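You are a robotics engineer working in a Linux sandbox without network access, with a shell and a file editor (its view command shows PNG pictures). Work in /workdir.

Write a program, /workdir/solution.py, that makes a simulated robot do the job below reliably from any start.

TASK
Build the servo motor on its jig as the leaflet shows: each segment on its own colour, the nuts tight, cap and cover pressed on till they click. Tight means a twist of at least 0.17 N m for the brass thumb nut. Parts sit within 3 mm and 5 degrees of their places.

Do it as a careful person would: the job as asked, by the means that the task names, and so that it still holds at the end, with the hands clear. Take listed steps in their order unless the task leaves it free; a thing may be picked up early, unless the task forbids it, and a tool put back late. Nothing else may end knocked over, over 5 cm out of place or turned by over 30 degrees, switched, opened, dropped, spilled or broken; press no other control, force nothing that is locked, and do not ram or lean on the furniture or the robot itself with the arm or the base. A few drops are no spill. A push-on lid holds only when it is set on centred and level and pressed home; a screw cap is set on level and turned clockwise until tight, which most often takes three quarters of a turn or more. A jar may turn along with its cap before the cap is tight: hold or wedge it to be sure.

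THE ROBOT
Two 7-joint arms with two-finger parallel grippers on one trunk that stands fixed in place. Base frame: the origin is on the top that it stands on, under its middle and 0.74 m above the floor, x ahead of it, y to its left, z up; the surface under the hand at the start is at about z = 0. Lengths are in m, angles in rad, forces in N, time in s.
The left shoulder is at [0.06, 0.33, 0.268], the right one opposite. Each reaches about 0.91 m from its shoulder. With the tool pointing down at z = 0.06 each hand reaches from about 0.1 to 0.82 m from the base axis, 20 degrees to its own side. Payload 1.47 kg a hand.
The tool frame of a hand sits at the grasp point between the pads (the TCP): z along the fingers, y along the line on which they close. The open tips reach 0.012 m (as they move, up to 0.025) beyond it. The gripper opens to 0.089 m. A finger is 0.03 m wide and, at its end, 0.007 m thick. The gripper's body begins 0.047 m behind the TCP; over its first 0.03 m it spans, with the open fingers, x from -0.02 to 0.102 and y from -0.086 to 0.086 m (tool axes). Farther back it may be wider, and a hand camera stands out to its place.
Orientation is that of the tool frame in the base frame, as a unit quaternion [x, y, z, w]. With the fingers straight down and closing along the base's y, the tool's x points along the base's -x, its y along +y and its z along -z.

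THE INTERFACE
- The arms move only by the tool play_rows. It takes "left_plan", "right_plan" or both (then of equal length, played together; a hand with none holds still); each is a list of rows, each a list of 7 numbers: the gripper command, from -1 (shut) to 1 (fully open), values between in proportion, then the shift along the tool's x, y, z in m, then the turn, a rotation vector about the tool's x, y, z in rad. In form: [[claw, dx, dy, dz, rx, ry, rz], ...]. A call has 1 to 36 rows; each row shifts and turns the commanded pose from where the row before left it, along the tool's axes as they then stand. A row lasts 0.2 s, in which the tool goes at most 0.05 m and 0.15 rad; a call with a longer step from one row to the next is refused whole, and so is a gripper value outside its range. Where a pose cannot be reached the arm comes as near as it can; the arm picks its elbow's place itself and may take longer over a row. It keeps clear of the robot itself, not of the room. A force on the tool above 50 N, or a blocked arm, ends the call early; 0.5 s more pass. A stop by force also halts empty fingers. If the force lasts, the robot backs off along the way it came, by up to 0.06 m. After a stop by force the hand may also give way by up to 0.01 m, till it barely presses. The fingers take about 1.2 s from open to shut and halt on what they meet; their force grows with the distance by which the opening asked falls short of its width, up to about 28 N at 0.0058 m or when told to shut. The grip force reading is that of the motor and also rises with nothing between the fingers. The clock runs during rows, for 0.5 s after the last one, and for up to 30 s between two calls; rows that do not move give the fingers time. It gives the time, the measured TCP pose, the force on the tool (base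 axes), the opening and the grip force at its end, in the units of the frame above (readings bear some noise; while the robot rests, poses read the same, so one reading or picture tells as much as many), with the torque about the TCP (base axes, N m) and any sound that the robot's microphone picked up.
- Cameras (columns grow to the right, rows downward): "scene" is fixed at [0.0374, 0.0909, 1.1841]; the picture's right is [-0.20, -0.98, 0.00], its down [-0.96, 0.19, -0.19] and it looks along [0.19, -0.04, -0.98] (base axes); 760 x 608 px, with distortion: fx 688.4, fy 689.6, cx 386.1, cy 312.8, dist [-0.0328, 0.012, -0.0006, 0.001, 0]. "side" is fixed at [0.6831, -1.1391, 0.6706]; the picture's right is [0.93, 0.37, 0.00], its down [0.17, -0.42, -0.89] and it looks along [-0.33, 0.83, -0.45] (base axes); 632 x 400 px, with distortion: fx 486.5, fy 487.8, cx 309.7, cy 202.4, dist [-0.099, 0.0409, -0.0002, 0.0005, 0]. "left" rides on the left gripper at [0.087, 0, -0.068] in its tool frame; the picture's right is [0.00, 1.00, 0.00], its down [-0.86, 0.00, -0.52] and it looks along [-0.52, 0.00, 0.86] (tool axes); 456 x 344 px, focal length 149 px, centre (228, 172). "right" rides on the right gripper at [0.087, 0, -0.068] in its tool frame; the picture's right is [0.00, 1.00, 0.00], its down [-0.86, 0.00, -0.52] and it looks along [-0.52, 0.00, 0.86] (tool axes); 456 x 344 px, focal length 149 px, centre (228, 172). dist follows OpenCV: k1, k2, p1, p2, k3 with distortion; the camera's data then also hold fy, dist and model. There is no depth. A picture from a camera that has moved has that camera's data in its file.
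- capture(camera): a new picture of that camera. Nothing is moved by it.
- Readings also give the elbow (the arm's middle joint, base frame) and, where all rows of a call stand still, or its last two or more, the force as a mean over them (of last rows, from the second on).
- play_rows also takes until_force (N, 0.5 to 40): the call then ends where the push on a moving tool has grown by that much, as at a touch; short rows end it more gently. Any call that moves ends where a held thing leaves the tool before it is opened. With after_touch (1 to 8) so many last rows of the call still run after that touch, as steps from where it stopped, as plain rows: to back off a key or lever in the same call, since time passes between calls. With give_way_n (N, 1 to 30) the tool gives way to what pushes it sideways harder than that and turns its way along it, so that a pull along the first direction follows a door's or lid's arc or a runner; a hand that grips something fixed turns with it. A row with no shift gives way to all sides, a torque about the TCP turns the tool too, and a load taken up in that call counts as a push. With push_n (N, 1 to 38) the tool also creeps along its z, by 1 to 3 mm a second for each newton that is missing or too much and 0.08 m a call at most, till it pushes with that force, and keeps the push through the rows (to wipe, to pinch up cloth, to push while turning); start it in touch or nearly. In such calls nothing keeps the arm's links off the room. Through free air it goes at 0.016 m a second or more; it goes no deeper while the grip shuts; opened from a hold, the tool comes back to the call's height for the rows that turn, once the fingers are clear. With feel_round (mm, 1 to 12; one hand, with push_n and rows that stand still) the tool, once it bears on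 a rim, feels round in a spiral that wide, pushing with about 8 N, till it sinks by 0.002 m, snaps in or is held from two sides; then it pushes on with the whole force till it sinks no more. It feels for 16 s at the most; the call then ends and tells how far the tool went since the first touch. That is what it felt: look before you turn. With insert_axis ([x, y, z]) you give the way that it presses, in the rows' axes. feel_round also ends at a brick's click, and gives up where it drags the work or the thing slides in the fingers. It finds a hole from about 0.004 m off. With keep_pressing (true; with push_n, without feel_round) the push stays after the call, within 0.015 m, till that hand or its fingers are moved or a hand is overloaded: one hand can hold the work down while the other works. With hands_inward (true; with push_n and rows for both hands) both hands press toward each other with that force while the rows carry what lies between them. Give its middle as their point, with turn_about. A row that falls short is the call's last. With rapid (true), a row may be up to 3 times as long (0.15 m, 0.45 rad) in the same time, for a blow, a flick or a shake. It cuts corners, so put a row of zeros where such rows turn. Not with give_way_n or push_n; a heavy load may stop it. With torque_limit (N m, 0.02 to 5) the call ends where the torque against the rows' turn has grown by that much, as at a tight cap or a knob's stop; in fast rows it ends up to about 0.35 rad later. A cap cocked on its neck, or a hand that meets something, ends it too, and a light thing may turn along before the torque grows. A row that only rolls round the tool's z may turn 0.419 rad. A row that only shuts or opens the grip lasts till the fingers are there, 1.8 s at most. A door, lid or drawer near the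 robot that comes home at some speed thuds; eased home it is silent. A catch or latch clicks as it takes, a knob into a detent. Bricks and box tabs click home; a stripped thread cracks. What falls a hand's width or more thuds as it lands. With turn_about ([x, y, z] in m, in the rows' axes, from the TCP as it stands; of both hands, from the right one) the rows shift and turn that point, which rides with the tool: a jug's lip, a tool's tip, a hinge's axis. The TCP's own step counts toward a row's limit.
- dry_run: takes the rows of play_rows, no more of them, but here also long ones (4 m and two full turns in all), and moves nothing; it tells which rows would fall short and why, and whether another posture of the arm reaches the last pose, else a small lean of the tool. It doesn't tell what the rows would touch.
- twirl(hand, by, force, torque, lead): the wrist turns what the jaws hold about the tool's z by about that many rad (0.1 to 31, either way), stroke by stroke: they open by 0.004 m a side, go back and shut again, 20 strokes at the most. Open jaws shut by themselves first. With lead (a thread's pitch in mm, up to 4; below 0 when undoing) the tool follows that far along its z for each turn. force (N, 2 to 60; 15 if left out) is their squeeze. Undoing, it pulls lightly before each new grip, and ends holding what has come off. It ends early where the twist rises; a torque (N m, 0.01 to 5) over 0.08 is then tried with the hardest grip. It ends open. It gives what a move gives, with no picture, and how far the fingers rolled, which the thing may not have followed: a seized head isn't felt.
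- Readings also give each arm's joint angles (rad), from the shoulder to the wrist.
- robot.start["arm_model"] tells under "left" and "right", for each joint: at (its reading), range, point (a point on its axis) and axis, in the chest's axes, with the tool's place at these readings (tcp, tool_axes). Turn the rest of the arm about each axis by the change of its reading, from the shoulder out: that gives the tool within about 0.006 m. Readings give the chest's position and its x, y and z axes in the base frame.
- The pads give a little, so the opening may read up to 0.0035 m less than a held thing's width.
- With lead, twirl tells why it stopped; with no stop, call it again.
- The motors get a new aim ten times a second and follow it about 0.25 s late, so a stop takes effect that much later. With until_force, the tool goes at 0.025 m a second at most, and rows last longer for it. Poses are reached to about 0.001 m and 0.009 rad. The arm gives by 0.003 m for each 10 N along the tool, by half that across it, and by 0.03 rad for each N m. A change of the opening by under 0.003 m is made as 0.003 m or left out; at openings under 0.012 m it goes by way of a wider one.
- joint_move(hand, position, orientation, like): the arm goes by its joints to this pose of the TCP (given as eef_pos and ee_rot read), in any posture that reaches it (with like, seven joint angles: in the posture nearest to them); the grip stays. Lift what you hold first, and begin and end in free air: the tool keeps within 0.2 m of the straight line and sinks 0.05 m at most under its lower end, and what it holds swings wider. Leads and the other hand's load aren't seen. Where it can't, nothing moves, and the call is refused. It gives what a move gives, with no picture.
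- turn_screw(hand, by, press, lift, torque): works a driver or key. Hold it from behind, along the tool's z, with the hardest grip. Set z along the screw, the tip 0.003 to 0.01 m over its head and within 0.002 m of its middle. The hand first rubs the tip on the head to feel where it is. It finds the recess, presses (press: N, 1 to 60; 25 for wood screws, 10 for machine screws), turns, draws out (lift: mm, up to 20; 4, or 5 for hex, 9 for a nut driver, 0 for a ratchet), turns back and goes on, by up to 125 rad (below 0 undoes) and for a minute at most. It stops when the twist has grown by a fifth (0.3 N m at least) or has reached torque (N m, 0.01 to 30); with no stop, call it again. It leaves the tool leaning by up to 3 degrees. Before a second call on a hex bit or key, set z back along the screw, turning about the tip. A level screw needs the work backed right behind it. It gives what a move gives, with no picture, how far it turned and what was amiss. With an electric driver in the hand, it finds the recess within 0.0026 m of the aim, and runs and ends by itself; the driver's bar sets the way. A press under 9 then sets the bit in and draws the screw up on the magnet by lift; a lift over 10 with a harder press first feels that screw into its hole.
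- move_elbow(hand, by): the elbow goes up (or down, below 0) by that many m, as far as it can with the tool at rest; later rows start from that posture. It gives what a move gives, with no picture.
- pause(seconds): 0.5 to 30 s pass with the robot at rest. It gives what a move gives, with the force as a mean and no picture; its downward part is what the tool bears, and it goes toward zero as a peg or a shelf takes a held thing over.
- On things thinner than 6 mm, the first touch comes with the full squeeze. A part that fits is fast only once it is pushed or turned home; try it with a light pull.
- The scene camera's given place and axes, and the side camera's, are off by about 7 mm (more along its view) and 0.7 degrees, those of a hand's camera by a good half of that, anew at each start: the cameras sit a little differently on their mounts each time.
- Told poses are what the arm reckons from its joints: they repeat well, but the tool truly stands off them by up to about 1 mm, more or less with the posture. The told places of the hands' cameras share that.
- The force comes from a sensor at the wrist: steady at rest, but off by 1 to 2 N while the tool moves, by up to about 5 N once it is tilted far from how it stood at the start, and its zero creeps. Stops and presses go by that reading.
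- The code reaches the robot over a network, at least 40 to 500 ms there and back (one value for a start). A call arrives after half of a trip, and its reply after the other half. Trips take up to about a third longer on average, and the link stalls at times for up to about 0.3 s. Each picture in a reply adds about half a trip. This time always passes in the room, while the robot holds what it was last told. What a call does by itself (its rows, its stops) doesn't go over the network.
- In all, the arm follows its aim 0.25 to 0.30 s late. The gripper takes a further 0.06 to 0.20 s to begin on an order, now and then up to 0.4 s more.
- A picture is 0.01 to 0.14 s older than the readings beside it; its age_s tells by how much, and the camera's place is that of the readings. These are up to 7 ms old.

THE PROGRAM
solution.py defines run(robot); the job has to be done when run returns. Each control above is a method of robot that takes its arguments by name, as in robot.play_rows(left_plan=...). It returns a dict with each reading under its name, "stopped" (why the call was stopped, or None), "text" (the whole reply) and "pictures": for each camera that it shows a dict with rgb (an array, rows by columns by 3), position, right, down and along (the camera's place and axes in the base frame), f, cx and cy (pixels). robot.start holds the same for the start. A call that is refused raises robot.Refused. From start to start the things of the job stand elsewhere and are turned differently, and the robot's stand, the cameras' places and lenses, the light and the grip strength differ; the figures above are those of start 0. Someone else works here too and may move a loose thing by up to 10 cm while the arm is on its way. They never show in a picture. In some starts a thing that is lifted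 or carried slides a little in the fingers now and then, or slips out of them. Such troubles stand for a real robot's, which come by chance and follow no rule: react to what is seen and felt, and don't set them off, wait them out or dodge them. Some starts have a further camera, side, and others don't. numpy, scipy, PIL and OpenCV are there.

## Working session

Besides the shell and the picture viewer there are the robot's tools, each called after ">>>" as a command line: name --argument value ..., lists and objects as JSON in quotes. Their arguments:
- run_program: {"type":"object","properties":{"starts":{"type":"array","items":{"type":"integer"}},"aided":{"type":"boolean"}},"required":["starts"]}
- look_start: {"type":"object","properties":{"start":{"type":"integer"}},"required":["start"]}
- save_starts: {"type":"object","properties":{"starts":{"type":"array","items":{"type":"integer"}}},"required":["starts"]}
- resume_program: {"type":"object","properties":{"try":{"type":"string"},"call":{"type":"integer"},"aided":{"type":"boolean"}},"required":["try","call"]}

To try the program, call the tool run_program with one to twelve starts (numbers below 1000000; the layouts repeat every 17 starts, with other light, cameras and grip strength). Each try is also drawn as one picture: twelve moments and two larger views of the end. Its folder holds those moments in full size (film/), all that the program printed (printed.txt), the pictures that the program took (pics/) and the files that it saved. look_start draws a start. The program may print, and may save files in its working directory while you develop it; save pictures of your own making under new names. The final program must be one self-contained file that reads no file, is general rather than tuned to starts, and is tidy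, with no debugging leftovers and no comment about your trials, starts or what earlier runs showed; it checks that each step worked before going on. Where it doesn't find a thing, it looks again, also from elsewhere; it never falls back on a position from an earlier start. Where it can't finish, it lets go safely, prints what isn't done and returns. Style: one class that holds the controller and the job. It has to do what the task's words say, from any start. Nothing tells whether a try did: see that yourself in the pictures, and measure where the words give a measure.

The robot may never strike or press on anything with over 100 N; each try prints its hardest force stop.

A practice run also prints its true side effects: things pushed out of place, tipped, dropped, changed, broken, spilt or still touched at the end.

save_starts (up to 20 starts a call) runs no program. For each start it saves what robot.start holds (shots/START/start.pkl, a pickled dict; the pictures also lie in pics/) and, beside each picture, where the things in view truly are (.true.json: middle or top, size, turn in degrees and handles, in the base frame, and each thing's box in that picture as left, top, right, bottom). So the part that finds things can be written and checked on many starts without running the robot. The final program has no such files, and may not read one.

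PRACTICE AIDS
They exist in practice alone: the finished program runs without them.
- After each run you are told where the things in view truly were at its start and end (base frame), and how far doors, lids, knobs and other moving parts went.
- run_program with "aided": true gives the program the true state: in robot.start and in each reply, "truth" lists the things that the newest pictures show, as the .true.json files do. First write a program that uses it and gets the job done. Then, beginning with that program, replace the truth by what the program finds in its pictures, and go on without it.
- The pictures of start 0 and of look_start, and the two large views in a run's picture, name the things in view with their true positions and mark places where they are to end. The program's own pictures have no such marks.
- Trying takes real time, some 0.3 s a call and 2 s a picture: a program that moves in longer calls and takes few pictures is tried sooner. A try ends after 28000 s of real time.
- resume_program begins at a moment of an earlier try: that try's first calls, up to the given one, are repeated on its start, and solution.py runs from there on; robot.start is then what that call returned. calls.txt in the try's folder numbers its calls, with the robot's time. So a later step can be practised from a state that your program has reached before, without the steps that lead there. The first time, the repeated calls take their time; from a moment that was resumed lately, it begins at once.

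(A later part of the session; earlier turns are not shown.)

```bash
cd /workdir && cat src/c_hand.py src/d_robot.py
```

```text
# ---------------------------------------------------------------- the hand and its grips

SIDES = {'left': 1, 'right': -1}
WIDE = 88.8 * MM
FINGER = (7, 8, 14, 20, 29, 46), (0, 10, 13, 30, 45, 60)
CAMERA = np.array([87, 0, -68]) * MM
WRIST_LENGTH, WRIST_OFFSET = 0.2468, 0.076
UPPER_ARM, FOREARM = (0.0525, 0.293), (0.0775, 0.3425)
UP = np.array([0, 0, 1.0])
MOST_ROWS = 36
POSTS = 3
CARRY_GAP = 14 * MM
TOUCHED, LOOSENED = 'as was asked', 'left the tool'
ANY_YAW = np.arange(24) * 15 * DEG
SURVEY = ((0.3, 1.3), (0.5, 1.05), (0.3, 0.45), (0.55, 0.4), (0.55, -0.2), (0.3, -0.35), (0.55, -0.75), (0.28, -1.15))


def others(parts, part):
    return [other for other in parts if other is not part]


def cheapest(ways):
    return min(filter(None, ways), key=lambda way: way.cost, default=None)


def turn(vector):
    return cv2.Rodrigues(np.asarray(vector, float))[0]


def turn_between(first, second):
    """The rotation vector, in the first frame's axes, that takes it to the second."""
    return Rotation.from_matrix(first.T @ second).as_rotvec()


def pointing_down(yaw, tilt=0):
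    """Tool axes with the camera looking towards `yaw`; a tilt leans the hand's body away from the camera."""
    return turn(UP * yaw) @ np.diag([-1.0, 1, -1]) @ turn([0, tilt, 0])


def yaw_of(axes):
    return np.arctan2(-axes[0, 1], axes[1, 1])


def tip_depth(width):
    """How far the fingertips reach beyond the TCP at this opening."""
    return np.sqrt(0.055 ** 2 - (0.035465 - (WIDE - width) / 2) ** 2) - 0.030


def patch(x0, x1, half_y, z0, z1):
    """Points on a strip of the hand's underside (mm, tool axes) that slopes from z0 at x0 to z1 at x1."""
    along = np.linspace((x0, z0), (x1, z1), int(abs(x1 - x0) / 7) + 2)
    return np.array([(x, y, z) for x, z in along for y in np.linspace(-half_y, half_y, int(half_y / 3.5) + 2)]) * MM


BODY = np.vstack([patch(-22, 22, 50, -47, -47), patch(-32, -32, 50, -90, -90), patch(32, 32, 50, -90, -90),
                  patch(73, 102, 15, -52, -52), patch(30, 73, 6, -105, -66), patch(-56, -30, 16, -79, -79),
                  circle(56, -150, 24)[:, :3], circle(110, -195, 24)[:, :3]])


def hand_points(width):
    """Points on the underside of the fingers and of the palm, camera, plug and wrist, in tool axes."""
    fingers = [(x * MM, side * (width / 2 + out * MM), tip_depth(width) - MM * np.interp(out, *FINGER))
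               for out in np.arange(0, 47, 3.5) for x in range(-15, 16, 5) for side in (-1, 1) if out < 25 or abs(x) <= 10]
    return np.vstack([fingers, BODY])


def grip(width, tips, yaw=0, tilt=0, at=(0, 0), shift=0, cost=0):
    """A way to hold a part (mm): where the TCP is and how the tool stands, in the part's own frame."""
    axes = pointing_down(yaw, tilt)
    middle = np.r_[at + shift * heading(yaw), max(tips, 1.5 + 15 * abs(np.sin(tilt)))] * MM
    return Record(width=width * MM, axes=axes, position=middle - axes[:, 2] * tip_depth(width * MM),
                  cost=cost + 5 * abs(tilt) + 0.15 * abs(shift), then=None)


def grips_across(width, tips, yaws=(0,), tilts=(0, -0.2, 0.2, -0.35), shifts=(0, 5, -5, 10, -10), at=(0, 0)):
    return [grip(width, tips, yaw, tilt, at, shift) for yaw in yaws for tilt in tilts for shift in shifts if not (tilt and shift)]


def segment_grips(before, after, rod_side):
    """Grips on a segment that keep the inner finger off the neighbours that already stand beside its pocket."""
    yaws = (np.pi / 2, -np.pi / 2)
    if not (before and after):
        return [grip(18, 31, yaw, at=(0, 4.5 * (before - after))) for yaw in yaws]
    lean = 26 * DEG
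    return [grip(14, 44.2 + 15 * np.sin(lean), yaw, -rod_side * np.sign(yaw) * lean, (-2, rod_side * (15 * np.cos(lean) - 5.5)), cost=-2)
            for yaw in yaws]


def bench_grips(part):
    """All the ways to hold a part that is only being moved about the bench."""
    kind, tilts, both_ways = part.kind, (0, -0.2, 0.2, -0.35, 0.35, -0.5), np.array([-90, 90]) * DEG
    if part.model is not SHAPES[kind]:
        half, radius, _, top = part.model.blocks[0, 2:] / MM
        across = grips_across(2 * radius, max(top / 2 - 8, 2), (0, np.pi), tilts, (0, 5, -5)) * (kind != 'housing')
        return across + grips_across(2 * half, max(top - 18, 2), both_ways, tilts, (0,)) * (kind != 'rotor')
    if kind.endswith('segment'):
        return (grips_across(18, 31, both_ways, tilts, (0, 5, -5)) + grips_across(14, 44.5, both_ways, (0,), (0, 5, -5), (-2, 0))
                + [grip(40, 28, yaw, tilt, (3.5, 0), cost=4) for yaw in (0, np.pi) for tilt in tilts])
    if kind == 'cover':
        return grips_across(40, 4, (0, np.pi), tilts) + grips_across(34, 4, both_ways, tilts)
    if kind == 'housing':
        return grips_across(7, 50, (0,), tilts, (0,), (0, 43.3)) + grips_across(7, 50, (0,), tilts, (0,), (0, -43.3))
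    if kind == 'shield':
        return grips_across(38.7, 17, ANY_YAW[:8], tilts[:4], (0,))
    return grips_across(12, 78, (0,), tilts, (0,)) if kind == 'rotor' else grips_across(2 * part.model.radius / MM, 3, (0,), tilts)


def tipping_grips(part):
    """Slanting grips by which a part is tipped a quarter turn, x axis upward: off its side onto its foot, or off its head onto its side.

    Each also tells the shape that the part has then, and what the grip has become.
    """
    standing, lying = SHAPES[part.kind], SHAPES[part.kind].lying
    shapes = [(lying, lying.middle), (standing, 29 * MM if part.kind == 'rotor' else standing.top / 2)]
    (_, middle), (model, middle_after) = shapes if part.model is lying else shapes[::-1]
    if part.kind == 'housing':
        holds = [grip(8.5, 36, 0, 55 * DEG, (20, side * 43.3)) for side in (-1, 1)]
    elif part.kind == 'rotor':
        holds = [grip(42, 15, 0, 49 * DEG, (-1, 0))]
    else:
        holds = [grip(2 * lying.blocks[0, 3] / MM, middle / MM - 6, yaw, tilt * DEG, (-10 if part.kind.endswith('segment') else -7, 0))
                 for yaw, tilt in ((0, 55), (np.pi, -35))[:1 + (part.model is lying)]]
    tip = turn([0, -np.pi / 2, 0])
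    for hold in holds:
        position, axes = tip @ (hold.position - UP * middle) + UP * middle_after, tip @ hold.axes
        lowest = (position + hand_points(hold.width) @ axes.T)[:, 2].min()
        hold.model, hold.then = model, Record(width=hold.width, axes=axes, position=position + UP * max(0, 1.5 * MM - lowest))
    return holds


def dragging_grips(part):
    """The ways to set the closed fingertips on top of a loose part."""
    *_, radius, top = part.model.blocks[0] / MM
    return [grip(0, top, yaw, tilt, aside * heading(yaw + np.pi / 2), shift, 0.1 * abs(aside))
            for yaw in ANY_YAW for aside in ((radius - 8, 8 - radius) if radius > 30 else (0, 6, -6)) for tilt, shift in ((0, 0), (0, 9), (0, -9), (-0.3, 0), (0.3, 0))]


def turns_of(model):
    """The turns after which a shape is the same."""
    return np.arange(0, 2 * np.pi - 0.01, model.period) if model.period else ANY_YAW


def hold_pose(hold, pose, foot=0):
    """The tool's position and axes for a grip on a part at this pose (x, y, yaw) with its foot at this height."""
    about = turn(UP * pose[2])
    return np.r_[pose[:2], foot] + about @ hold.position, about @ hold.axes


def blocks_at(model, pose, foot=0):
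    """A thing's blocks where it stands, as rows of x, y, half sizes, corner radius, top and yaw."""
    blocks = model.blocks
    return np.c_[pose[:2] + blocks[:, :2] @ turn(UP * pose[2])[:2, :2].T, blocks[:, 2:5], blocks[:, 5] + foot, np.full(len(blocks), pose[2])]


def gaps_beside(blocks, points):
    """The level distance from each point to each block."""
    (x, y, half_x, half_y, radius, _, yaw), points = blocks.T.astype('f4'), points.astype('f4')
    dx, dy = points[..., :1] - x, points[..., 1:2] - y
    along, across = abs(dx * np.cos(yaw) + dy * np.sin(yaw)) - half_x, abs(dy * np.cos(yaw) - dx * np.sin(yaw)) - half_y
    return np.hypot(np.maximum(along, 0), np.maximum(across, 0)) + np.minimum(np.maximum(along, across), 0) - radius


def tops_near(blocks, places, reach):
    """For each place the height of the tallest block within this level distance."""
    tops = np.zeros(places.shape[:-1])
    for block in blocks:
        tops = np.maximum(tops, (gaps_beside(block[None], places)[..., 0] < reach) * block[5])
    return tops


def cheapest_path(costs, start, goal):
    """The cells from start to goal through a grid of costs over x, y and yaw, the last of which goes round."""
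    index, links = np.arange(costs.size).reshape(costs.shape), []
    for move in itertools.product((0, 1), (-1, 0, 1), (-1, 0, 1)):
        if move > (0, 0, 0):
            inner = np.s_[move[0]:, max(move[1], 0):costs.shape[1] + min(move[1], 0)]
            ends = index[inner].ravel(), np.roll(index, move, (0, 1, 2))[inner].ravel()
            links.append((norm(move) * (costs.flat[ends[0]] + costs.flat[ends[1]]), *ends))
    weights, *ends = np.hstack(links)
    graph = csr_matrix((weights, np.array(ends, int)), (costs.size, costs.size))
    onward = dijkstra(graph, directed=False, indices=index[tuple(goal)], return_predecessors=True)[1]
    path = [index[tuple(start)]]
    while onward[path[-1]] >= 0:
        path.append(onward[path[-1]])
    return np.transpose(np.unravel_index(path, costs.shape))


def step(kind, grips, touches, foot, entry, at=(0, 0), yaws=ANY_YAW, release=None, clicks=False, probes=None):
    """One part's way onto the jig (mm, jig frame).

    Its foot may first meet the jig at `entry` and ends at `foot`; where the hand cannot take it that far, it is let go
    at `release`. `touches` are the ways to set the fingertips on its top once it is there. A large part that is caught
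    is tried at its `probes` (shifts and turns); a small one feels its way in.
    """
    return Record(kind=kind, grips=grips, touches=touches, foot=foot * MM, entry=entry * MM, at=np.array(at) * MM, yaws=yaws,
                  release=(release or foot) * MM, clicks=clicks, probes=probes)


def near_rods(*degrees):
    return (RODS[:, None] + np.array(degrees) * DEG).ravel()


NEAR = np.c_[circle(1.1, 0, 6)[[0, 3, 1, 4, 2, 5], 1::-1], np.zeros(6)]
PROBES = np.vstack([NEAR, np.c_[circle(2.1, 0, 10)[[0, 5, 1, 6, 9, 4, 2, 7, 8, 3], 1::-1], np.zeros(10)]])
TURNING_PROBES = np.vstack([[(0, 0, DEG), (0, 0, -DEG)], NEAR, NEAR + (0, 0, DEG), NEAR - (0, 0, DEG), PROBES[6:]])
FIRST_BEARING = step('bearing', grips_across(32, 5, shifts=(0, 4, -4)), [grip(0, 10)], 28, 34, yaws=near_rods(165, 180, 195), release=30)
UP_TO_NUTS = [
    step('ring', grips_across(80, 2, shifts=(0,)), [grip(52, 10)], 75, 79, yaws=near_rods(0, 60), probes=PROBES),
    step('rotor', grips_across(12, 78, shifts=(0,)), [grip(0, 139)], 29, 85, probes=PROBES),
    step('housing', grips_across(7, 51, (0, np.pi), (0,), (0,), (0, 43.3)), [grip(0, 68, yaw, at=(0, 43.3)) for yaw in (np.pi / 2, -np.pi / 2)],
         28, 85, yaws=near_rods(-50, -30, -10), release=63, probes=PROBES),
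    step('bearing', grips_across(32, 2), [grip(19, 10)], 92, 168, release=98),
    step('shield', grips_across(38.7, 17, ANY_YAW[:8], shifts=(0,)), grips_across(28, 27, ANY_YAW[:8], (0,), (0,)), 92, 168,
         yaws=RODS, probes=TURNING_PROBES),
    *(step('nut', grips_across(24, 5.5, shifts=(0, 4, -4)), [grip(0, 14)], 106.5, 117, 54 * heading(rod),
           rod + np.array([0, 20, -20, 180, 200, 160]) * DEG, release=111.5) for rod in RODS),
]
AFTER_NUTS = [
    step('seal', grips_across(26, 4), [grip(16, 10)], 114, 168, release=120.5),
    step('spacer', grips_across(18, 3), [grip(12, 10)], 126, 168),
    step('pulley', grips_across(34.8, 8), [grip(19, 22)], 136, 168),
    step('cover', [grip(40, 5, tilt=-0.2), grip(40, 5, shift=-10)], [grip(0, 14, shift=-11)], 33.6, 40, (-67.3, 0), (0,), clicks=True),
    step('cap', grips_across(15.6, 5), [grip(0, 14)], 160, 168, clicks=True),
]


class ServoBuilder:
    """Finds the jig and the parts, and builds the motor step by step."""

    def __init__(self, robot):
        self.robot = robot
        self.now = robot.start
        chest = np.array(robot.start['chest position'])
        self.arms = {}
        for hand in SIDES:
            model = {name: np.array(value, float) for name, value in robot.start['arm_model'][hand].items()}
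            self.arms[hand] = Record(at=model['at'], limits=model['range'], points=model['point'] + chest, axes=model['axis'],
                                     tcp=model['tcp'] + chest, tool=model['tool_axes'].T, shoulder=model['point'][1] + chest)
        self.aims = {hand: self.pose(hand) for hand in SIDES}
        self.opening = {hand: WIDE for hand in SIDES}
        self.mounts = {hand: np.zeros(6) for hand in SIDES}
        self.jig = {}
        self.colours = []
        self.loose = []
        self.built = []
        self.tight = False
        self.clicked = False
        self.misses = []
        self.mishaps = []
        self.target = None
        self.held = None
        self.active = None
        self.room = None

    # ------------------------------------------------------------ readings and plain moves

    def pose(self, hand):
        return np.array(self.now[hand + '_eef_pos']), Rotation.from_quat(self.now[hand + '_ee_rot']).as_matrix()

    def height(self, hand):
        return self.now[hand + '_eef_pos'][2]

    def width(self, hand):
        return self.now[hand + '_grip_width']

    def note(self, hand, reply, aim=None):
        """Takes in the reply to a move towards an aim; gives why it stopped, and raises if the part in the hand is gone."""
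        self.now, stopped = reply, reply['stopped'] or ''
        self.clicked |= 'snap' in reply['text'] or 'click' in reply['text']
        if aim is None or stopped and TOUCHED not in stopped:
            aim = self.pose(hand)
        elif stopped:
            start, way = self.aims[hand][0], aim[0] - self.aims[hand][0]
            aim = start + way * ((self.pose(hand)[0] - start) @ way) / (way @ way + 1e-12), aim[1]
        self.aims[hand] = aim
        if LOOSENED in stopped:
            self.now = self.robot.pause(seconds=1.5)
        if self.held and self.width(hand) < max(self.opening[hand] + 0.4 * MM, self.held.grip.width - 5 * MM):
            held, self.held = self.held, None
            position, axes = self.pose(hand)
            held.part.pose = np.r_[(position - axes @ held.grip.axes.T @ held.grip.position)[:2], 0]
            held.part.lost, held.part.fallen, held.part.foot = True, True, position[2] - held.grip.position[2]
            self.loose.append(held.part)
            raise RuntimeError(f'the {held.part.kind} slipped out of the fingers')
        return stopped

    def follow(self, hand, poses, **options):
        """Takes the tool through poses, one to a row; each row makes up for the rounding of the last."""
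        claw, (position, axes), rows = float(np.clip(2 * self.opening[hand] / WIDE - 1, -1, 1)), self.aims[hand], []
        for point, frame in poses:
            row = np.round(np.r_[(point - position) @ axes, turn_between(axes, frame)], 4)
            rows.append([claw, *row.tolist()])
< truncated lines 295-318 >
...(self, hand, position, axes=None):
        """A straight move through free air; tells whether the arm reached its end."""
        stopped = self.glide(hand, position, axes)
        if stopped:
            raise RuntimeError(f'the {hand} arm was stopped: {stopped}')
        return norm(self.pose(hand)[0] - position) < 4 * MM

    def lower(self, hand, z, force=4, pace=2 * MM):
        """Straight down to this height; tells whether it met something on the way."""
        here = self.aims[hand][0]
        return z < here[2] - 0.2 * MM and bool(self.glide(hand, np.r_[here[:2], z], pace=pace, until_force=force))

    # ------------------------------------------------------------ the arms' reach

    def forward(self, hand, joints):
        """The tool's position and axes at these joint angles, and how they change with each."""
        arm, about, shift, axes, points = self.arms[hand], np.eye(3), np.zeros(3), [], []
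        for axis, point, change in zip(arm.axes, arm.points, joints - arm.at):
            axes.append(about @ axis)
            points.append(about @ point + shift)
            about = about @ turn(axis * change)
            shift = points[-1] - about @ point
        position = about @ arm.tcp + shift
        return position, about @ arm.tool, np.vstack([np.cross(axes, position - points).T, np.transpose(axes)])

    def solve(self, hand, position, axes, joints):
        """Joint angles for a pose, near the given ones."""
        for _ in range(25):
            here, stand, slopes = self.forward(hand, joints)
            error = np.r_[position - here, stand @ turn_between(stand, axes)]
            if norm(error) < 2e-4:
                break
            change = slopes.T @ np.linalg.solve(slopes @ slopes.T + 1e-4 * np.eye(6), error)
            joints = np.clip(joints + change / max(1, norm(change) / 0.4), *self.arms[hand].limits.T)
        return joints

    def wrist(self, hand, position, axes):
        """The wrist's bearing, level distance and height as seen from the shoulder, for one position or an array of them."""
        x, y, z = np.moveaxis(position - WRIST_LENGTH * axes[:, 2] - self.arms[hand].shoulder, -1, 0)
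        return np.arctan2(y, x), np.hypot(x, y), z

    def upright_posture(self, hand, position, axes):
        """Joint angles with the elbow straight above the line from the shoulder to the wrist."""
        bearing, out, up = self.wrist(hand, position, axes)
        upper, fore, span = norm(UPPER_ARM), norm(FOREARM), np.hypot(out - WRIST_OFFSET, up)
        lift = np.arccos(np.clip((upper ** 2 + span ** 2 - fore ** 2) / (2 * upper * span), -1, 1))
        bend = np.arccos(np.clip((upper ** 2 + fore ** 2 - span ** 2) / (2 * upper * fore), -1, 1))
        shoulder = np.arctan2(out - WRIST_OFFSET, up) - lift - np.arctan2(*UPPER_ARM)
        elbow = np.pi - bend + np.arctan2(*UPPER_ARM) + np.arctan2(*FOREARM)
        roll = -wrap(yaw_of(axes) - bearing - np.pi)
        guess = np.array([-SIDES[hand] * bearing, shoulder, 0, elbow, 0, np.pi - shoulder - elbow, -SIDES[hand] * roll])
        return self.solve(hand, position, axes, np.clip(guess, *self.arms[hand].limits.T))

    def reaches(self, hand, position, axes):
        """Whether the upright posture takes the tool to a pose with the elbow up and all joints clear of their limits."""
        joints = self.upright_posture(hand, position, axes)
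        return (norm(self.forward(hand, joints)[0] - position) < MM and abs(joints[2]) < 1 and joints[5] > 0.4
                and abs(joints[:, None] - self.arms[hand].limits).min() > 0.1)

    def strain(self, hand, position, axes, lift=50 * MM):
        """How awkward a pose is for the arm, with room to lift from it; infinite where it is out of reach."""
        bearing, out, up = self.wrist(hand, position, axes)
        far, near = np.hypot(out - WRIST_OFFSET, up + lift), np.hypot(out, up)
        roll = abs(wrap(yaw_of(axes) - bearing - np.pi))
        own = self.arms[hand].shoulder[:2]

        def distance(shoulder, point=np.zeros(3)):
            return np.linalg.norm((position + axes @ point)[..., :2] - shoulder, axis=-1)

        inner = np.minimum(distance(own), distance(own, CAMERA) - 0.03)
        across = np.min([distance(own * (1, -1), point) + slack for point, slack in ((0 * UP, 0), (-WRIST_LENGTH * UP, 0), (CAMERA, 0.045))], 0)
        beyond = (far > 0.64) | (near < 0.19) | (roll > 2.85) | (inner < 0.095) | (abs(bearing) > 2.3) | (across < 0.2)
        limits = ramp(far, 0.56, 0.64), ramp(near, 0.25, 0.19), ramp(across, 0.27, 0.2), ramp(inner, 0.115, 0.085)
        return np.where(beyond, np.inf, 3 * np.sum(np.square(limits), 0) + 0.1 * roll + 1.5 * ramp(roll, 2.4, 2.85))[()]

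    def within_reach(self, hand, position, axes, z):
        """The point at this height over a position, moved in or out as far as the upright posture needs."""
        point = np.r_[position[:2], z]
        bearing, out, up = self.wrist(hand, point, axes)
        nearest, farthest = (WRIST_OFFSET + np.sqrt(max(span ** 2 - up ** 2, 0.09 ** 2)) for span in (0.15, 0.638))
        return point + heading3(bearing) * (np.clip(out, nearest, farthest) - out)

    # ------------------------------------------------------------ room to move

    def obstacles(self, without=None, motor=True, loose=True):
        """The blocks of the robot's mast, bases and feet, the jig, the loose things and what is built so far."""
        blocks = [[(0, 0, 0, 0, 0.04, 1, 0)], [(*arm.shoulder[:2], 0, 0, 0.05, 0.15, 0) for arm in self.arms.values()],
                  [(0, 0, 0, 0, 0.055, 0.03, 0)], [(*arm.shoulder[:2], 0, 0, 0.068, 0.02, 0) for arm in self.arms.values()]]
        blocks += [blocks_at(JIG, pose) for pose in list(self.jig.values())[:motor]]
        blocks += [blocks_at(part.model, part.pose, part.foot) for part in self.loose * loose + self.built * motor
                   if part is not without and not part.lost]
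        return np.vstack(blocks)

    def gap(self, points, blocks):
        """The least distance from the points to the blocks, and that to the fixed things of the room."""
        blocks = blocks[gaps_beside(blocks, points.mean(0)) < 0.25]
        to_blocks = np.maximum(gaps_beside(blocks, points), points[:, 2:] - blocks[:, 5]).min(initial=1)
        return to_blocks, np.maximum(self.room[tuple(cell_of(points).T)], points[:, 2:] - LEVELS).min()

    def body(self, hand):
        """Points of the hand as it is now, and of what it holds, in tool axes."""
        points = hand_points(self.width(hand))
        if self.held:
            hold, outline = self.held.grip, self.held.part.model.outline[:, :3]
            foot = np.vstack([outline * (share, share, 0) for share in (1, 0.7, 0.35)]) - UP * self.held.sag
            points = np.vstack([points, (foot - hold.position) @ hold.axes])
        return points

    def awkwardness(self, hand, position, axes, width, blocks):
        """The cost of a tool pose by its reach and the room round it; infinite where it cannot be taken."""
        cost = self.strain(hand, position, axes)
        if cost == np.inf:
            return cost
        to_blocks, to_room = self.gap(position + hand_points(width) @ axes.T, blocks)
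        if to_blocks < -6 * MM:
            return np.inf
        cost += 2 * sum(hand == side and norm(position - point) < 15 * MM and norm(turn_between(axes, frame)) < 0.2 for side, point, frame in self.mishaps)
        return cost + 2.5 * ramp(to_blocks, 10 * MM, 0) ** 2 + 60 * ramp(to_blocks, 1.5 * MM, -6 * MM) + 12 * ramp(to_room, 25 * MM, 0) ** 2

    def hover(self, hand, position, axes, margin=18 * MM):
        """The lowest point straight above a position at which the hand is clear of everything."""
        points, blocks = position + self.body(hand) @ axes.T, self.obstacles()[POSTS:]
        for lift in np.arange(0, 0.2, 8 * MM):
            to_blocks, to_room = self.gap(points + UP * lift, blocks)
            if min(to_blocks, points[:, 2].min() + lift) > margin and (self.held or to_room > 5 * MM or lift > 0.11):
                break
        return position + UP * lift

    def rise(self, hand, z=None):
        """Straight up, gently at first: to this height or into free air, as far as the arm reaches there."""
        here, axes = self.aims[hand]
        z = self.hover(hand, here, axes)[2] if z is None else z
        if z > here[2] + MM:
            self.glide(hand, np.r_[here[:2], min(z, here[2] + 7 * MM)], pace=3.5 * MM)
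        if z > here[2] + 8 * MM:
            self.glide(hand, np.r_[here[:2], z], pace=20 * MM)

    def travel(self, hand, position, axes):
        """From free air to free air, as low as the things on the way allow; ends as near as the arm's reach allows."""
        if self.active not in (None, hand):
            self.park(self.active)
        self.active = hand
        (here, stand), points, blocks = self.pose(hand), self.body(hand), self.obstacles()

        def least_gap(poses):
            return min(min(self.gap(point + points @ frame.T, blocks)) for point, frame, *_ in poses)

        needed, routes = min(30 * MM, least_gap([(here, stand), (position, axes)]) - 3 * MM), []
        for z in np.arange(max(here[2], position[2]), 0.47, 25 * MM):
            first, last = self.within_reach(hand, here, stand, z), self.within_reach(hand, position, axes, z)
            begin = self.solve(hand, first, stand, np.array(self.now[hand + '_joint angles']))
            end = self.upright_posture(hand, last, axes)
            poses = [self.forward(hand, joints) for joints in np.linspace(begin, end, 8 + int(10 * norm(end - begin)))]
            poses += [(point, stand) for point in np.linspace(here, first, 5)] + [(point, axes) for point in np.linspace(last, position, 5)]
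            routes.append((least_gap(poses), -z, first, last, begin, end))
            if routes[-1][0] >= needed:
                break
        _, _, first, last, begin, end = max(routes, key=lambda route: route[:2])
        if norm(first - here) > 4 * MM:
            self.move(hand, first)
        for joints in np.linspace(begin, end, int(abs(end[0] - begin[0]) / 1.2) + 2)[1:-1]:
            self.swing(hand, *self.forward(hand, joints)[:2], joints)
        self.swing(hand, last, axes, end)
        if norm(last - position) > 0.5 * MM:
            self.move(hand, position, axes)

    def swing(self, hand, position, axes, joints):
        reply = self.robot.joint_move(hand=hand, position=position.tolist(), like=joints.tolist(),
                                      orientation=Rotation.from_matrix(axes).as_quat().tolist())
        stopped = self.note(hand, reply, (position, axes))
        if stopped and LOOSENED not in stopped:
            raise RuntimeError(f'the {hand} arm was stopped: {stopped}')

    def route(self, hand, position, axes):
        """Poses, a row apart, that take the held part to above a pose: low over the mat, round the other things, up beside the jig."""
        (here, stand), blocks, points = self.aims[hand], self.obstacles(), self.body(hand) @ axes.T
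        posts, things = (tops_near(some, GRID[::2, ::2], 13 * MM) for some in (blocks[:POSTS], blocks[POSTS:]))
        everything = np.max([posts, things, ((self.room[::2, ::2] < 25 * MM) * LEVELS).max(2)], 0)
        to_climb = np.maximum(things, ((self.room[::2, ::2] < 4 * MM) * np.minimum(LEVELS, 0.12)).max(2))

        def clear_height(places, angle, ground=everything):
            turned = points @ turn(UP * angle).T
            cells = cell_of(places[..., None, :2] + turned[:, :2]) // 2
            return (ground[cells[..., 0], cells[..., 1]] - turned[:, 2]).max(-1) + CARRY_GAP

        def on_jig(places):
            return gaps_beside(blocks_at(JIG, self.jig[hand])[:1], places)[..., 0] < 30 * MM

        ends = np.array([np.r_[here[:2], wrap(yaw_of(stand) - yaw_of(axes))], np.r_[position[:2], 0]])
        first, last = cell_of(np.array([ends.min(0) - 0.16, ends.max(0) + 0.16])) // 4 * 4
        places = GRID[first[0]:last[0] + 1:4, first[1]:last[1] + 1:4]
        crowding = ramp(gaps_beside(blocks, places).min(2), 80 * MM, 20 * MM)
        heights = np.dstack([np.maximum(clear_height(places, angle), on_jig(places) * max(here[2], position[2])) for angle in ANY_YAW])
        strains = np.dstack([self.strain(hand, np.dstack([places, heights[..., k]]), turn(UP * angle) @ axes, 0) for k, angle in enumerate(ANY_YAW)])
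        costs = 1 + crowding[..., None] + (heights - heights.min()) / (12 * MM) + np.minimum(strains, 500)
        steps = np.array([4 * CELL, 4 * CELL, ANY_YAW[1]])
        nodes = np.round((ends - np.r_[places[0, 0], 0]) / steps).astype(int) % costs.shape
        path = cheapest_path(costs, *nodes) * steps + np.r_[places[0, 0], 0]
        path = np.vstack([ends[0], path, ends[1]])
        path[::-1, 2] = np.unwrap(path[::-1, 2])
        for _ in range(4):
            path[1:-1] = (path[:-2] + 2 * path[1:-1] + path[2:]) / 4
        z = maximum_filter(np.array([clear_height(place, place[2], to_climb) for place in path]), 5, mode='nearest')
        z[-1] = max(z[-1], position[2])
        z = np.maximum(z, on_jig(path) * z[on_jig(path)].max(initial=0))
        path = np.vstack([np.r_[ends[0, :2], path[0, 2], here[2]], np.c_[path, z]])
        changes = np.diff(path, axis=0) / (22 * MM, 22 * MM, 0.13, 25 * MM)
        changes[changes[:, 3] < 0, 3] *= 2
        rows = np.r_[0, np.linalg.norm(changes, axis=1).cumsum()]
        marks = rows[-1] * eased(rows[-1])
        path = np.transpose([np.interp(marks, rows, column) for column in path.T])
        return [(np.array([x, y, z]), turn(UP * angle) @ axes) for x, y, angle, z in path]

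    def carry(self, position, axes):
        """Takes the held part to the free air above a pose; by the joints if the arm cannot follow the low route."""
        hand = self.held.hand
        self.rise(hand)
        for _ in range(2):
            poses = self.route(hand, position, axes)
            for begin in range(0, len(poses), MOST_ROWS):
                stopped = self.follow(hand, poses[begin:begin + MOST_ROWS])
                if stopped and LOOSENED not in stopped:
                    raise RuntimeError(f'the {hand} arm was stopped: {stopped}')
                if norm(self.aims[hand][0] - poses[begin:begin + MOST_ROWS][-1][0]) > 3 * MM:
                    break
            if norm(self.aims[hand][0][:2] - position[:2]) < 10 * MM and self.move(hand, np.r_[position[:2], self.aims[hand][0][2]], axes):
                return
        self.travel(hand, poses[-1][0], axes)

    def polar_pose(self, hand, radius, bearing, z):
        """A pose by its distance and outward bearing from the shoulder, with the camera looking back."""
        bearing *= SIDES[hand]
        return np.r_[self.arms[hand].shoulder[:2] + radius * heading(bearing), z], pointing_down(bearing + np.pi)

    def park(self, hand):
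        self.active = None
        self.travel(hand, *self.polar_pose(hand, 0.47, 1.1, 0.36))
        self.active = None
```

```bash
cd /workdir && sed -n 62,100p src/d_robot.py; cat src/e_look.py
```

```text
    def follow(self, hand, poses, **options):
        """Takes the tool through poses, one to a row; each row makes up for the rounding of the last."""
        claw, (position, axes), rows = float(np.clip(2 * self.opening[hand] / WIDE - 1, -1, 1)), self.aims[hand], []
        for point, frame in poses:
            row = np.round(np.r_[(point - position) @ axes, turn_between(axes, frame)], 4)
            rows.append([claw, *row.tolist()])
            position, axes = position + axes @ row[:3], axes @ turn(row[3:])
        reply = self.robot.play_rows(**{hand + '_plan': rows}, **options)
        return self.note(hand, reply, None if 'push_n' in options or 'out of reach' in reply['text'] else (position, axes))

    def glide(self, hand, position, axes=None, pace=30 * MM, **options):
        """A straight move at so much a row; gives why it stopped, if it did."""
        goal = self.aims[hand][1] if axes is None else axes
        for _ in range(8):
            here, stand = self.aims[hand]
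            roll = turn_between(stand, goal)
            length = max(norm(position - here) / pace, norm(roll) / 0.12)
            shares = eased(length) if pace > 10 * MM else np.linspace(0, 1, int(length) + 2)[1:]
            poses = [(here + share * (position - here), stand @ turn(share * roll)) for share in shares[:MOST_ROWS]]
            stopped = self.follow(hand, poses, **options)
            if LOOSENED not in stopped and (stopped or len(shares) <= MOST_ROWS):
                break
        return stopped

    def set_opening(self, hand, width):
        self.opening[hand] = min(width, WIDE)
        self.glide(hand, *self.aims[hand])
        return self.width(hand)

    def move(self, hand, position, axes=None):
        """A straight move through free air; tells whether the arm reached its end."""
        stopped = self.glide(hand, position, axes)
        if stopped:
            raise RuntimeError(f'the {hand} arm was stopped: {stopped}')
        return norm(self.pose(hand)[0] - position) < 4 * MM

    def lower(self, hand, z, force=4, pace=2 * MM):
        """Straight down to this height; tells whether it met something on the way."""

    # ------------------------------------------------------------ looking

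    def look(self, hand):
        return make_view(self.robot.capture(camera=hand)['pictures'][hand], self.mounts[hand])

    def map_room(self, heights):
        """Keeps, for each height level, how far each cell is from anything fixed that reaches it."""
        heights = cv2.morphologyEx(cv2.morphologyEx(heights, cv2.MORPH_OPEN, np.ones((3, 3))), cv2.MORPH_CLOSE, np.ones((7, 7)))
        self.room = np.dstack([CELL * cv2.distanceTransform((heights < level - 15 * MM).astype('u1'), cv2.DIST_L2, 3) for level in LEVELS])

    def survey(self):
        """Pictures of the whole bench from above everything that stands on it."""
        views = []
        for hand in SIDES:
            for radius, bearing in SURVEY:
                self.travel(hand, *self.polar_pose(hand, radius, bearing, 0.34))
                views.append(self.look(hand))
        return views

    def views_round(self, hand, xy, stations, back=35 * MM):
        """Pictures of a place with the camera so far back from it; a station is a turn away from the easiest yaw, and a height."""
        views, bearing = [], self.wrist(hand, np.r_[xy, 0], pointing_down(0))[0]
        for away, z in stations:
            axes = pointing_down(bearing + np.pi + away)
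            position = self.within_reach(hand, np.r_[xy, z] + axes[:, 0] * (back - CAMERA[0]), axes, z)
            while position[2] < 0.34 and min(self.gap(position + self.body(hand) @ axes.T, self.obstacles())) < 20 * MM:
                position = self.within_reach(hand, position, axes, position[2] + 20 * MM)
            if self.strain(hand, position, axes, -10 * MM) < np.inf:
                self.travel(hand, position, axes)
                views.append(self.look(hand))
        return views

    def calibrate(self, hand, guess):
        """Finds the camera's mount and the jig's pose, as this arm reckons it, from close pictures of the jig."""
        views = self.views_round(hand, guess[:2], ((0, 0.27), (-0.7, 0.18), (-2.1, 0.18), (0.7, 0.18), (2.1, 0.18)))
        if not views:
            raise RuntimeError(f'the {hand} arm does not reach the jig')
        numbers, agreement = fit_edges(views, JIG_RIMS, guess, [5 * MM, 5 * MM, 2 * DEG] + [4 * MM] * 3 + [0.007] * 3,
                                       (8, 6, 4, 3, 2, 2), JIG_TABS)
        if agreement < 0.45 or norm(numbers[3:6]) > 25 * MM:
            raise RuntimeError(f'the {hand} camera did not make out the jig')
        self.jig[hand], self.mounts[hand][:] = numbers[:3], numbers[3:9]
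        return views

    def read_colours(self, views):
        """The colour of each pocket: the two of each colour that suit the pictures best."""
        spots = np.vstack([circle(3, 28, 6, (31, 0)), circle(2.5, 12, 4, (55, 0))])
        spots = placed(around(spots, POCKETS), next(iter(self.jig.values()))).reshape(len(POCKETS), -1, 5)
        votes = {colour: sum(sample(likeness(view.raw, colour), project(view, spots)).mean(1) for view in views) for colour in COLOURS}
        return max(set(itertools.permutations(COLOURS * 2)), key=lambda order: sum(votes[colour][k] for k, colour in enumerate(order)))

    def off_fixtures(self):
        """The cells in which a loose part can stand."""
        fixed = np.vstack([blocks_at(JIG, next(iter(self.jig.values())))[:1], self.obstacles()[:2 * POSTS]])
        return tops_near(fixed, GRID, 3 * MM) == 0

    def get_bearings(self):
        """Finds the jig, its colours, the parts and the fixed things round them."""
        self.map_room(np.zeros(CELLS, 'f4'))
        for hand in SIDES:
            self.move(hand, np.r_[self.pose(hand)[0][:2], 0.36])
        self.park('right')
        views = self.survey()
        found = sightings(views, JIG, np.ones(CELLS, bool), most=4)
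        if not found or found[0][0] < 0.07:
            raise RuntimeError('the jig is not to be seen')
        self.map_room(carve(views))
        close = [view for hand in ('right', 'left') for view in self.calibrate(hand, found[0][1])]
        self.colours = self.read_colours(close)
        self.take_stock(views + close, np.ones(CELLS, bool), 0.1)
        heights = carve(views + close)
        heights[tops_near(self.obstacles()[2 * POSTS:], GRID, 20 * MM) > 0] = 0
        self.map_room(heights)

    def ledges(self):
        """The surfaces of the jig and the motor on which a part could come to rest: their cells by their heights."""
        blocks = self.obstacles(motor=True, loose=False)[2 * POSTS:]
        tops = tops_near(blocks[blocks[:, 3] + blocks[:, 4] > 15 * MM], GRID, 6 * MM)
        return {float(top): tops == top for top in np.unique(tops)[1:]}

    def take_stock(self, views, region, least):
        """Brings the list of loose parts up to date within a region of the bench; lost ones may also lie on their side or on the jig."""
        open_to_doubt = [part for part in self.loose if part.lost or region[tuple(cell_of(part.pose))] and not part.fallen]
        settled = [part for part in self.loose + self.built if not any(part is other for other in open_to_doubt)]
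        wanted = {kind: model.count - sum(part.kind == kind for part in settled) for kind, model in SHAPES.items()}
        lost, spotted, bench = {part.kind for part in self.loose if part.lost}, [], region & self.off_fixtures()
        open_mat = cv2.dilate((self.room[..., 0] > 0).astype('u1'), np.ones((9, 9))) > 0
        for kind in filter(wanted.get, wanted):
            for foot, cells in [(0, bench & open_mat), *self.ledges().items()] if kind in lost else [(0, bench)]:
                spotted += spot(views, kind, cells & region, foot, kind in lost)
        for thing in spotted:
            thing.score /= 2 ** sum(thing.kind == kind and norm(thing.pose[:2] - place) < 12 * MM for kind, place in self.misses)
            thing.score *= not any(overlap(thing, part) for part in settled if part.kind == thing.kind or not part.job)
        for thing in recognise([thing for thing in spotted if thing.score > least], wanted):
            known = [part for part in open_to_doubt if part.kind == thing.kind]
            if known:
                old = min(known, key=lambda part: norm(part.pose[:2] - thing.pose[:2]))
                open_to_doubt, self.loose = others(open_to_doubt, old), others(self.loose, old)
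                thing.fallen = old.lost or thing.model is not SHAPES[thing.kind]
            self.loose.append(thing)

    def candidates(self, kind):
        """The loose parts of a kind. Lost parts are looked for round their last place, and everywhere if none of this kind is left."""
        def known():
            return [part for part in self.loose if part.kind == kind and not part.lost]

        def views_near(xy):
            hand = min(SIDES, key=lambda hand: abs(norm(xy - self.arms[hand].shoulder[:2]) - 0.4))
            return self.views_round(hand, xy, ((0, 0.3), (-0.8, 0.2), (-2.2, 0.2), (0.8, 0.2), (2.2, 0.2)))

        for place in [part.pose[:2] for part in self.loose if part.lost and part.kind == kind]:
            self.take_stock(views_near(place), np.linalg.norm(GRID - place, axis=2) < 0.25, 0.27)
        if not known():
            self.take_stock(self.survey() + views_near(self.jig['left'][:2]), np.ones(CELLS, bool), 0.07)
        if not known():
            raise RuntimeError(f'the {kind} is not to be seen')
        return known()

    def station_over(self, hand, part, yaw):
        """A pose with the camera close above a part, or as nearly as the arm can, and the tool near this yaw."""
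        top, blocks, wishes, stations = part.foot + part.model.top, self.obstacles(), [], []
        for away, share, tilt in itertools.product((0, 0.8, -0.8, 1.6, -1.6, 2.4, -2.4), (1, 0.5, 0, -0.5), (0, -0.25, 0.25, -0.45)):
            axes = pointing_down(yaw + away, tilt)
            position = np.r_[part.pose[:2] - share * (axes @ CAMERA)[:2], top + 55 * MM]
            wishes.append((0.3 * abs(away) + 3 * (1 - share) + 4 * abs(tilt) + self.strain(hand, position, axes, 20 * MM) / 2, position, axes))
        for cost, position, axes in sorted(wishes, key=lambda wish: wish[0]):
            if stations and cost > min(station[0] for station in stations) - 15 * 55 * MM:
                break
            position = self.hover(hand, position, axes)
            to_room = self.gap(position + self.body(hand) @ axes.T, blocks)[1]
            stations.append((cost + 15 * (position[2] - top) + 10 * ramp(to_room, 25 * MM, 0) + self.strain(hand, position, axes, 0) / 2, position, axes))
        return min(stations, key=lambda station: station[0])[1:]

    def inspect(self, hand, part, yaw):
        """Looks at a part closely and gives it its exact pose and, after a fall, which way up it is."""
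        self.travel(hand, *self.station_over(hand, part, yaw))
        views, fits = seen_from([self.look(hand)], part.foot), []
        for model in attitudes(part.kind, True):
            pose, score = settle(views, model, part.pose[:2], cluttered=True)
            belief = 1 if part.fallen or model is part.model else 0.45
            for flip in (0, np.pi) if model.period > np.pi and part.kind != 'rotor' else (0,):
                spread = 3 * MM, 3 * MM, 10 * DEG * bool(model.period)
                numbers, agreement = fit_edges(views, model.rims, pose + (0, 0, flip), spread, (4, 3, 2, 1.5), swell=0.5)
                fits.append((belief * score * (agreement + 0.02 * np.cos(numbers[2] - part.pose[2])), score, agreement, model, numbers[:3]))
        _, score, agreement, model, pose = max(fits, key=lambda fit: fit[0])
        if score > 0.2 and agreement > 0.25:
            part.model, part.pose, part.seen_by, part.fallen = model, pose, hand, part.fallen or model is not part.model
            part.inverted = part.fallen and shows_underside(views[0], part)
        elif part.job:
            part.seen_by = hand
        else:
            self.lose(part, f'the {part.kind} is no longer where it was seen')

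    def doubt(self, part, trouble):
        """Notes that a part could not be taken; it may have moved or may lie askew."""
        part.snags, part.seen_by, part.fallen = part.snags + 1 + part.fallen, None, True
        raise RuntimeError(trouble)

    def lose(self, part, trouble):
        part.lost, part.job = True, None
        self.misses.append((part.kind, part.pose[:2]))
        raise RuntimeError(trouble)
```

```bash
cd /workdir && sed -n 1,215p src/f_job.py
```

```text
    # ------------------------------------------------------------ choosing a grip

    def seat_pose(self, hand, job, yaw):
        x, y, turned = self.jig[hand]
        return np.r_[(x, y) + turn(UP * turned)[:2, :2] @ job.at, turned + yaw]

    def choose(self, parts, grips, seats, foot):
        """The cheapest way to take one of the parts and hold it at one of the seats (poses by hand), or None."""
        best = None
        for hold, part, hand in itertools.product(sorted(grips, key=lambda hold: hold.cost), parts, SIDES):
            if best and hold.cost > best.cost:
                break
            blocks = self.obstacles(without=part)
            take, turned = min((self.awkwardness(hand, *hold_pose(hold, part.pose + (0, 0, angle), part.foot), hold.width + 10 * MM, blocks), angle)
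                               for angle in turns_of(part.model))
            if take + hold.cost >= (best.cost if best else np.inf):
                continue
            blocks = self.obstacles(without=part, motor=foot == 0)
            put, seat = min(((self.awkwardness(hand, *hold_pose(hold, seat, foot), hold.width + 6 * MM, blocks), seat) for seat in seats[hand]),
                            key=lambda option: option[0])
            cost = hold.cost + take + put + 0.2 * (hand != self.active)
            if cost < (best.cost if best else np.inf):
                best = Record(cost=cost, hand=hand, part=part, grip=hold, turned=turned, seat=seat)
        return best

    def plan(self, parts, job):
        """The best way to bring one of the parts straight to its seat or, if the first lies wrong way up, to tip it where it is."""
        part = parts[0]
        if part.model is SHAPES[part.kind] and not part.inverted:
            return self.choose(parts, job.grips, {hand: [self.seat_pose(hand, job, yaw) for yaw in job.yaws] for hand in SIDES}, job.release)
        blocks, ways = self.obstacles(without=part), []
        for hand, hold, turned in itertools.product(SIDES, tipping_grips(part), turns_of(part.model)):
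            seat = part.pose + (0, 0, turned)
            poses = [hold_pose(stage, seat) for stage in (hold, hold.then)]
            cost = sum(self.awkwardness(hand, *pose, hold.width + 10 * MM, blocks) for pose in poses) + 0.2 * (hand != self.active)
            cost += 2 * np.cos(seat[2] - self.wrist(hand, poses[0][0], pointing_down(0))[0]) ** 2
            ways.append((cost, poses, Record(cost=cost, hand=hand, part=part, grip=hold, turned=turned, seat=seat)))
        for cost, poses, way in sorted(ways, key=lambda option: option[0])[:6]:
            if cost < np.inf and all(self.reaches(way.hand, *pose) for pose in poses):
                return way
        return None

    def free_spots(self, near, without=None):
        """Open places on the mat, well apart: a few that both arms reach and a few that suit one of them."""
        spots, chosen = GRID[::7, ::7].reshape(-1, 2), []
        reach = np.array([np.linalg.norm(spots - arm.shoulder[:2], axis=1) for arm in self.arms.values()])
        room = np.minimum(gaps_beside(self.obstacles(without), spots).min(1), self.room[tuple(cell_of(spots).T)][:, 0])
        merit = np.minimum(room, 0.13) - 0.1 * np.linalg.norm(spots - near, axis=1)
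        for suitable in 3 * [(reach.min(0) > 0.25) & (reach.max(0) < 0.62)] + 3 * [abs(reach.min(0) - 0.38) < 0.1]:
            chosen.append(spots[np.argmax(merit - ~suitable)])
            merit -= 0.5 * (np.linalg.norm(spots - chosen[-1], axis=1) < 70 * MM)
        return [place for place in chosen if gaps_beside(self.obstacles(without), place).min() > 30 * MM] or chosen[:1]

    def plan_relay(self, parts, job):
        """A way to move one of the parts to an open place from which it can be brought to the jig, or None."""
        ways = []
        for part in parts:
            home, foot, grips = part.pose, part.foot, bench_grips(part) + job.grips * bool(part.job)
            for place in self.free_spots(home[:2], part):
                options = []
                for yaw in np.arange(0, part.model.period or 0.1, 45 * DEG):
                    part.pose, part.foot = np.r_[place, yaw], 0
                    onward = self.plan([part], job)
                    options += [(onward.cost + 2.5 + 2 * norm(place - home[:2]), yaw)] if onward else []
                part.pose, part.foot = home, foot
                for cost, yaw in sorted(options)[:2]:
                    if cost < min((way.cost for way in ways), default=np.inf):
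                        seats = [np.r_[place, yaw + angle] for angle in turns_of(part.model)]
                        way = self.choose([part], grips, dict.fromkeys(SIDES, seats), 0)
                        ways += [Record(**{**vars(way), 'cost': way.cost + cost})] if way else []
        return cheapest(ways)

    def plan_drag(self, part):
        """The best way to draw a part towards open mat with the fingertips on its top, or None."""
        blocks, ways = self.obstacles(without=part), []
        paths = part.pose[:2] + np.linspace(0, 60 * MM, 7)[:, None, None] * heading(ANY_YAW).T
        room = np.minimum(gaps_beside(blocks[blocks[:, 5] > part.foot + MM], paths).min(2), self.room[..., 0][tuple(cell_of(paths).T)].T)
        openness = np.sqrt(np.clip(room / part.model.girth - 0.3, 0, 3)).sum(0) - 5 * abs(np.linalg.norm(paths[-1], axis=1) - 0.35)
        seat = np.r_[paths[-1, openness.argmax()], part.pose[2]]
        for hand, hold in itertools.product(SIDES, dragging_grips(part)):
            cost = max(self.awkwardness(hand, *hold_pose(hold, pose, part.foot), 0, blocks) for pose in (part.pose, seat))
            cost += hold.cost + 20 * (part.snags < 2) - 20 * (part.snags > 1)
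            ways.append(Record(cost=cost, hand=hand, part=part, grip=hold, turned=0, seat=seat))
        return cheapest(way for way in ways if way.cost < np.inf)

    # ------------------------------------------------------------ taking and putting

    def come_down(self, hand, position, axes, spare=0, pace=4 * MM):
        """To a pose by way of the free air above it; tells whether it met something on the way down."""
        self.target = hand, position, axes
        if self.held:
            self.carry(position + UP * spare, axes)
            self.move(hand, np.minimum(self.hover(hand, position + UP * spare, axes, 8 * MM), self.aims[hand][0] + (1, 1, 0)))
        else:
            self.travel(hand, self.hover(hand, position + UP * spare, axes), axes)
        return bool(self.glide(hand, position, pace=pace, until_force=6))

    def take(self, way):
        """Closes the fingers on a part whose exact pose is known."""
        hand, part, hold = way.hand, way.part, way.grip
        position, axes = hold_pose(hold, part.pose + (0, 0, way.turned), part.foot)
        self.set_opening(hand, hold.width + 10 * MM)
        lead_in = axes[:, 2] * 25 * MM * bool(hold.then)
        met = self.come_down(hand, position - lead_in, axes, 15 * MM * part.fallen, (4 - 1.5 * part.fallen) * MM)
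        if met or hold.then and self.glide(hand, position, pace=2.5 * MM, until_force=6):
            self.doubt(part, f'the fingers met something on their way to the {part.kind}')
        width = self.set_opening(hand, hold.width - 2 * MM if part.kind == 'seal' else 0)
        if abs(width - hold.width + MM) > 3.5 * MM:
            self.set_opening(hand, max(width, hold.width) + 8 * MM)
            self.doubt(part, f'the fingers did not close on the {part.kind}')
        miss = (self.pose(hand)[0] - position) @ axes * (1, 0, 1)
        self.loose, part.seen_by, part.job, part.snags = others(self.loose, part), None, None, 0
        self.held = Record(hand=hand, part=part, sag=0, grip=Record(width=hold.width, axes=hold.axes, position=hold.position + hold.axes @ miss))

    def drag(self, way):
        """Sets the fingertips on a part and draws it to another place, where it has to be looked for."""
        hand, part = way.hand, way.part
        position, axes = hold_pose(way.grip, part.pose, part.foot)
        self.set_opening(hand, 0)
        if not self.come_down(hand, position - UP * 0.6 * part.model.blocks[0, 5], axes, 25 * MM, 2.5 * MM):
            self.lose(part, f'the {part.kind} is not to be felt where it was seen')
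        here, shift = self.aims[hand][0], np.r_[way.seat[:2] - part.pose[:2], 0]
        self.follow(hand, [(here + share * shift, axes) for share in np.linspace(0, 1, 21)], push_n=5, until_force=15)
        self.mishaps.append(self.target)
        part.pose, part.lost, part.job = way.seat, True, None
        self.rise(hand)

    def foot_height(self):
        return self.height(self.held.hand) - self.held.grip.position[2]

    def let_go(self, parts, seat, foot):
        """Opens the fingers a little and enters the part in a list at its new place."""
        held, self.held = self.held, None
        held.part.pose, held.part.foot = seat, foot
        parts.append(held.part)
        self.set_opening(held.hand, held.grip.width + 6 * MM)

    def put_down(self, seat):
        hand, hold = self.held.hand, self.held.grip
        if not self.come_down(hand, *hold_pose(hold, seat, 6 * MM)):
            self.lower(hand, hold.position[2] - 3 * MM, force=3, pace=1.5 * MM)
        self.let_go(self.loose, seat, 0)

    def tip(self, way):
        """Turns the part just taken a quarter turn about the line on which the fingers close."""
        position, axes = hold_pose(way.grip.then, way.seat, 25 * MM)
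        self.rise(way.hand, self.height(way.hand) + 25 * MM)
        before = self.aims[way.hand]
        self.move(way.hand, position, axes)
        if norm(turn_between(self.pose(way.hand)[1], axes)) > 0.1:
            self.move(way.hand, *before)
            raise RuntimeError(f'the {way.hand} arm cannot turn the {way.part.kind} over')
        self.held.grip, way.part.model, way.part.inverted = way.grip.then, way.grip.model, False

    def clear_hands(self):
        """Ends with empty hands in free air."""
        if self.held:
            hand, hold, self.held.sag, self.held.part.fallen = self.held.hand, self.held.grip, 15 * MM, True
            here, blocks, width = self.pose(hand)[0][:2], self.obstacles(), hold.width + 6 * MM
            seats = [np.r_[place, yaw] for place in self.free_spots(here) for yaw in ANY_YAW]
            self.put_down(min(seats, key=lambda seat: 3 * norm(seat[:2] - here) + self.awkwardness(hand, *hold_pose(hold, seat), width, blocks)))
        if self.active:
            self.rise(self.active)

    def best_way(self, parts, job):
        """What to do next with one of these parts; one that rests on or against the jig first goes to an open place."""
        first, plate = parts[0], blocks_at(JIG, self.jig['left'])[:1]
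        leaning = first.fallen and gaps_beside(plate, placed(first.model.outline, first.pose)).min() < MM
        way = None if first.foot or leaning else self.plan(parts, job)
        if not way or way.cost > 7:
            way = cheapest([way, self.plan_relay(parts, job)])
        if not way or way.cost > 20 or way.part.snags > 1:
            way = cheapest([way, self.plan_drag(way.part if way else first)])
        if not way:
            self.lose(first, f'no hand can take the {job.kind}')
        return way

    def checked_way(self, job):
        """The best way for this step, planned anew after a close look at the part; fallen parts come first."""
        parts = self.candidates(job.kind)
        way = self.best_way([part for part in parts if part.fallen][:1] or parts, job)
        for _ in range(3):
            if way.part.seen_by != way.hand:
                self.inspect(way.hand, way.part, yaw_of(hold_pose(way.grip, way.part.pose + (0, 0, way.turned))[1]))
                way = self.best_way([way.part], job)
        return way

    def fetch(self, job):
        """Ends holding a part for this step, after standing it up or moving it to an open place if need be; gives its seat."""
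        for _ in range(9):
            way = self.checked_way(job)
            if not way.grip.width:
                self.drag(way)
                continue
            self.take(way)
            if norm(way.seat[:2] - self.seat_pose(way.hand, job, 0)[:2]) < MM:
                return way.seat
            if way.grip.then:
                self.tip(way)
            self.put_down(way.seat)
            self.rise(way.hand)
        raise RuntimeError(f'no hand can bring the {job.kind} to the jig')

    # ------------------------------------------------------------ fitting

    def insert(self, job, seat):
        """Lowers the held part into its seat, seeking the way in wherever it is caught; tells whether it is surely home."""
        hand, hold = self.held.hand, self.held.grip
        position, axes = hold_pose(hold, seat, job.release)
        touched = self.come_down(hand, *hold_pose(hold, seat, job.entry + 4 * MM), spare=4 * MM)
        beyond = 3.5 * MM if job.release == job.foot or job.kind == 'nut' else 0
        level, centre, tries, self.clicked = np.inf, seat, 0, False
        while True:
            touched = touched or self.lower(hand, position[2] - beyond, *((4, 1.8 * MM) if job.probes is None else (2.5, 1.2 * MM)))
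```

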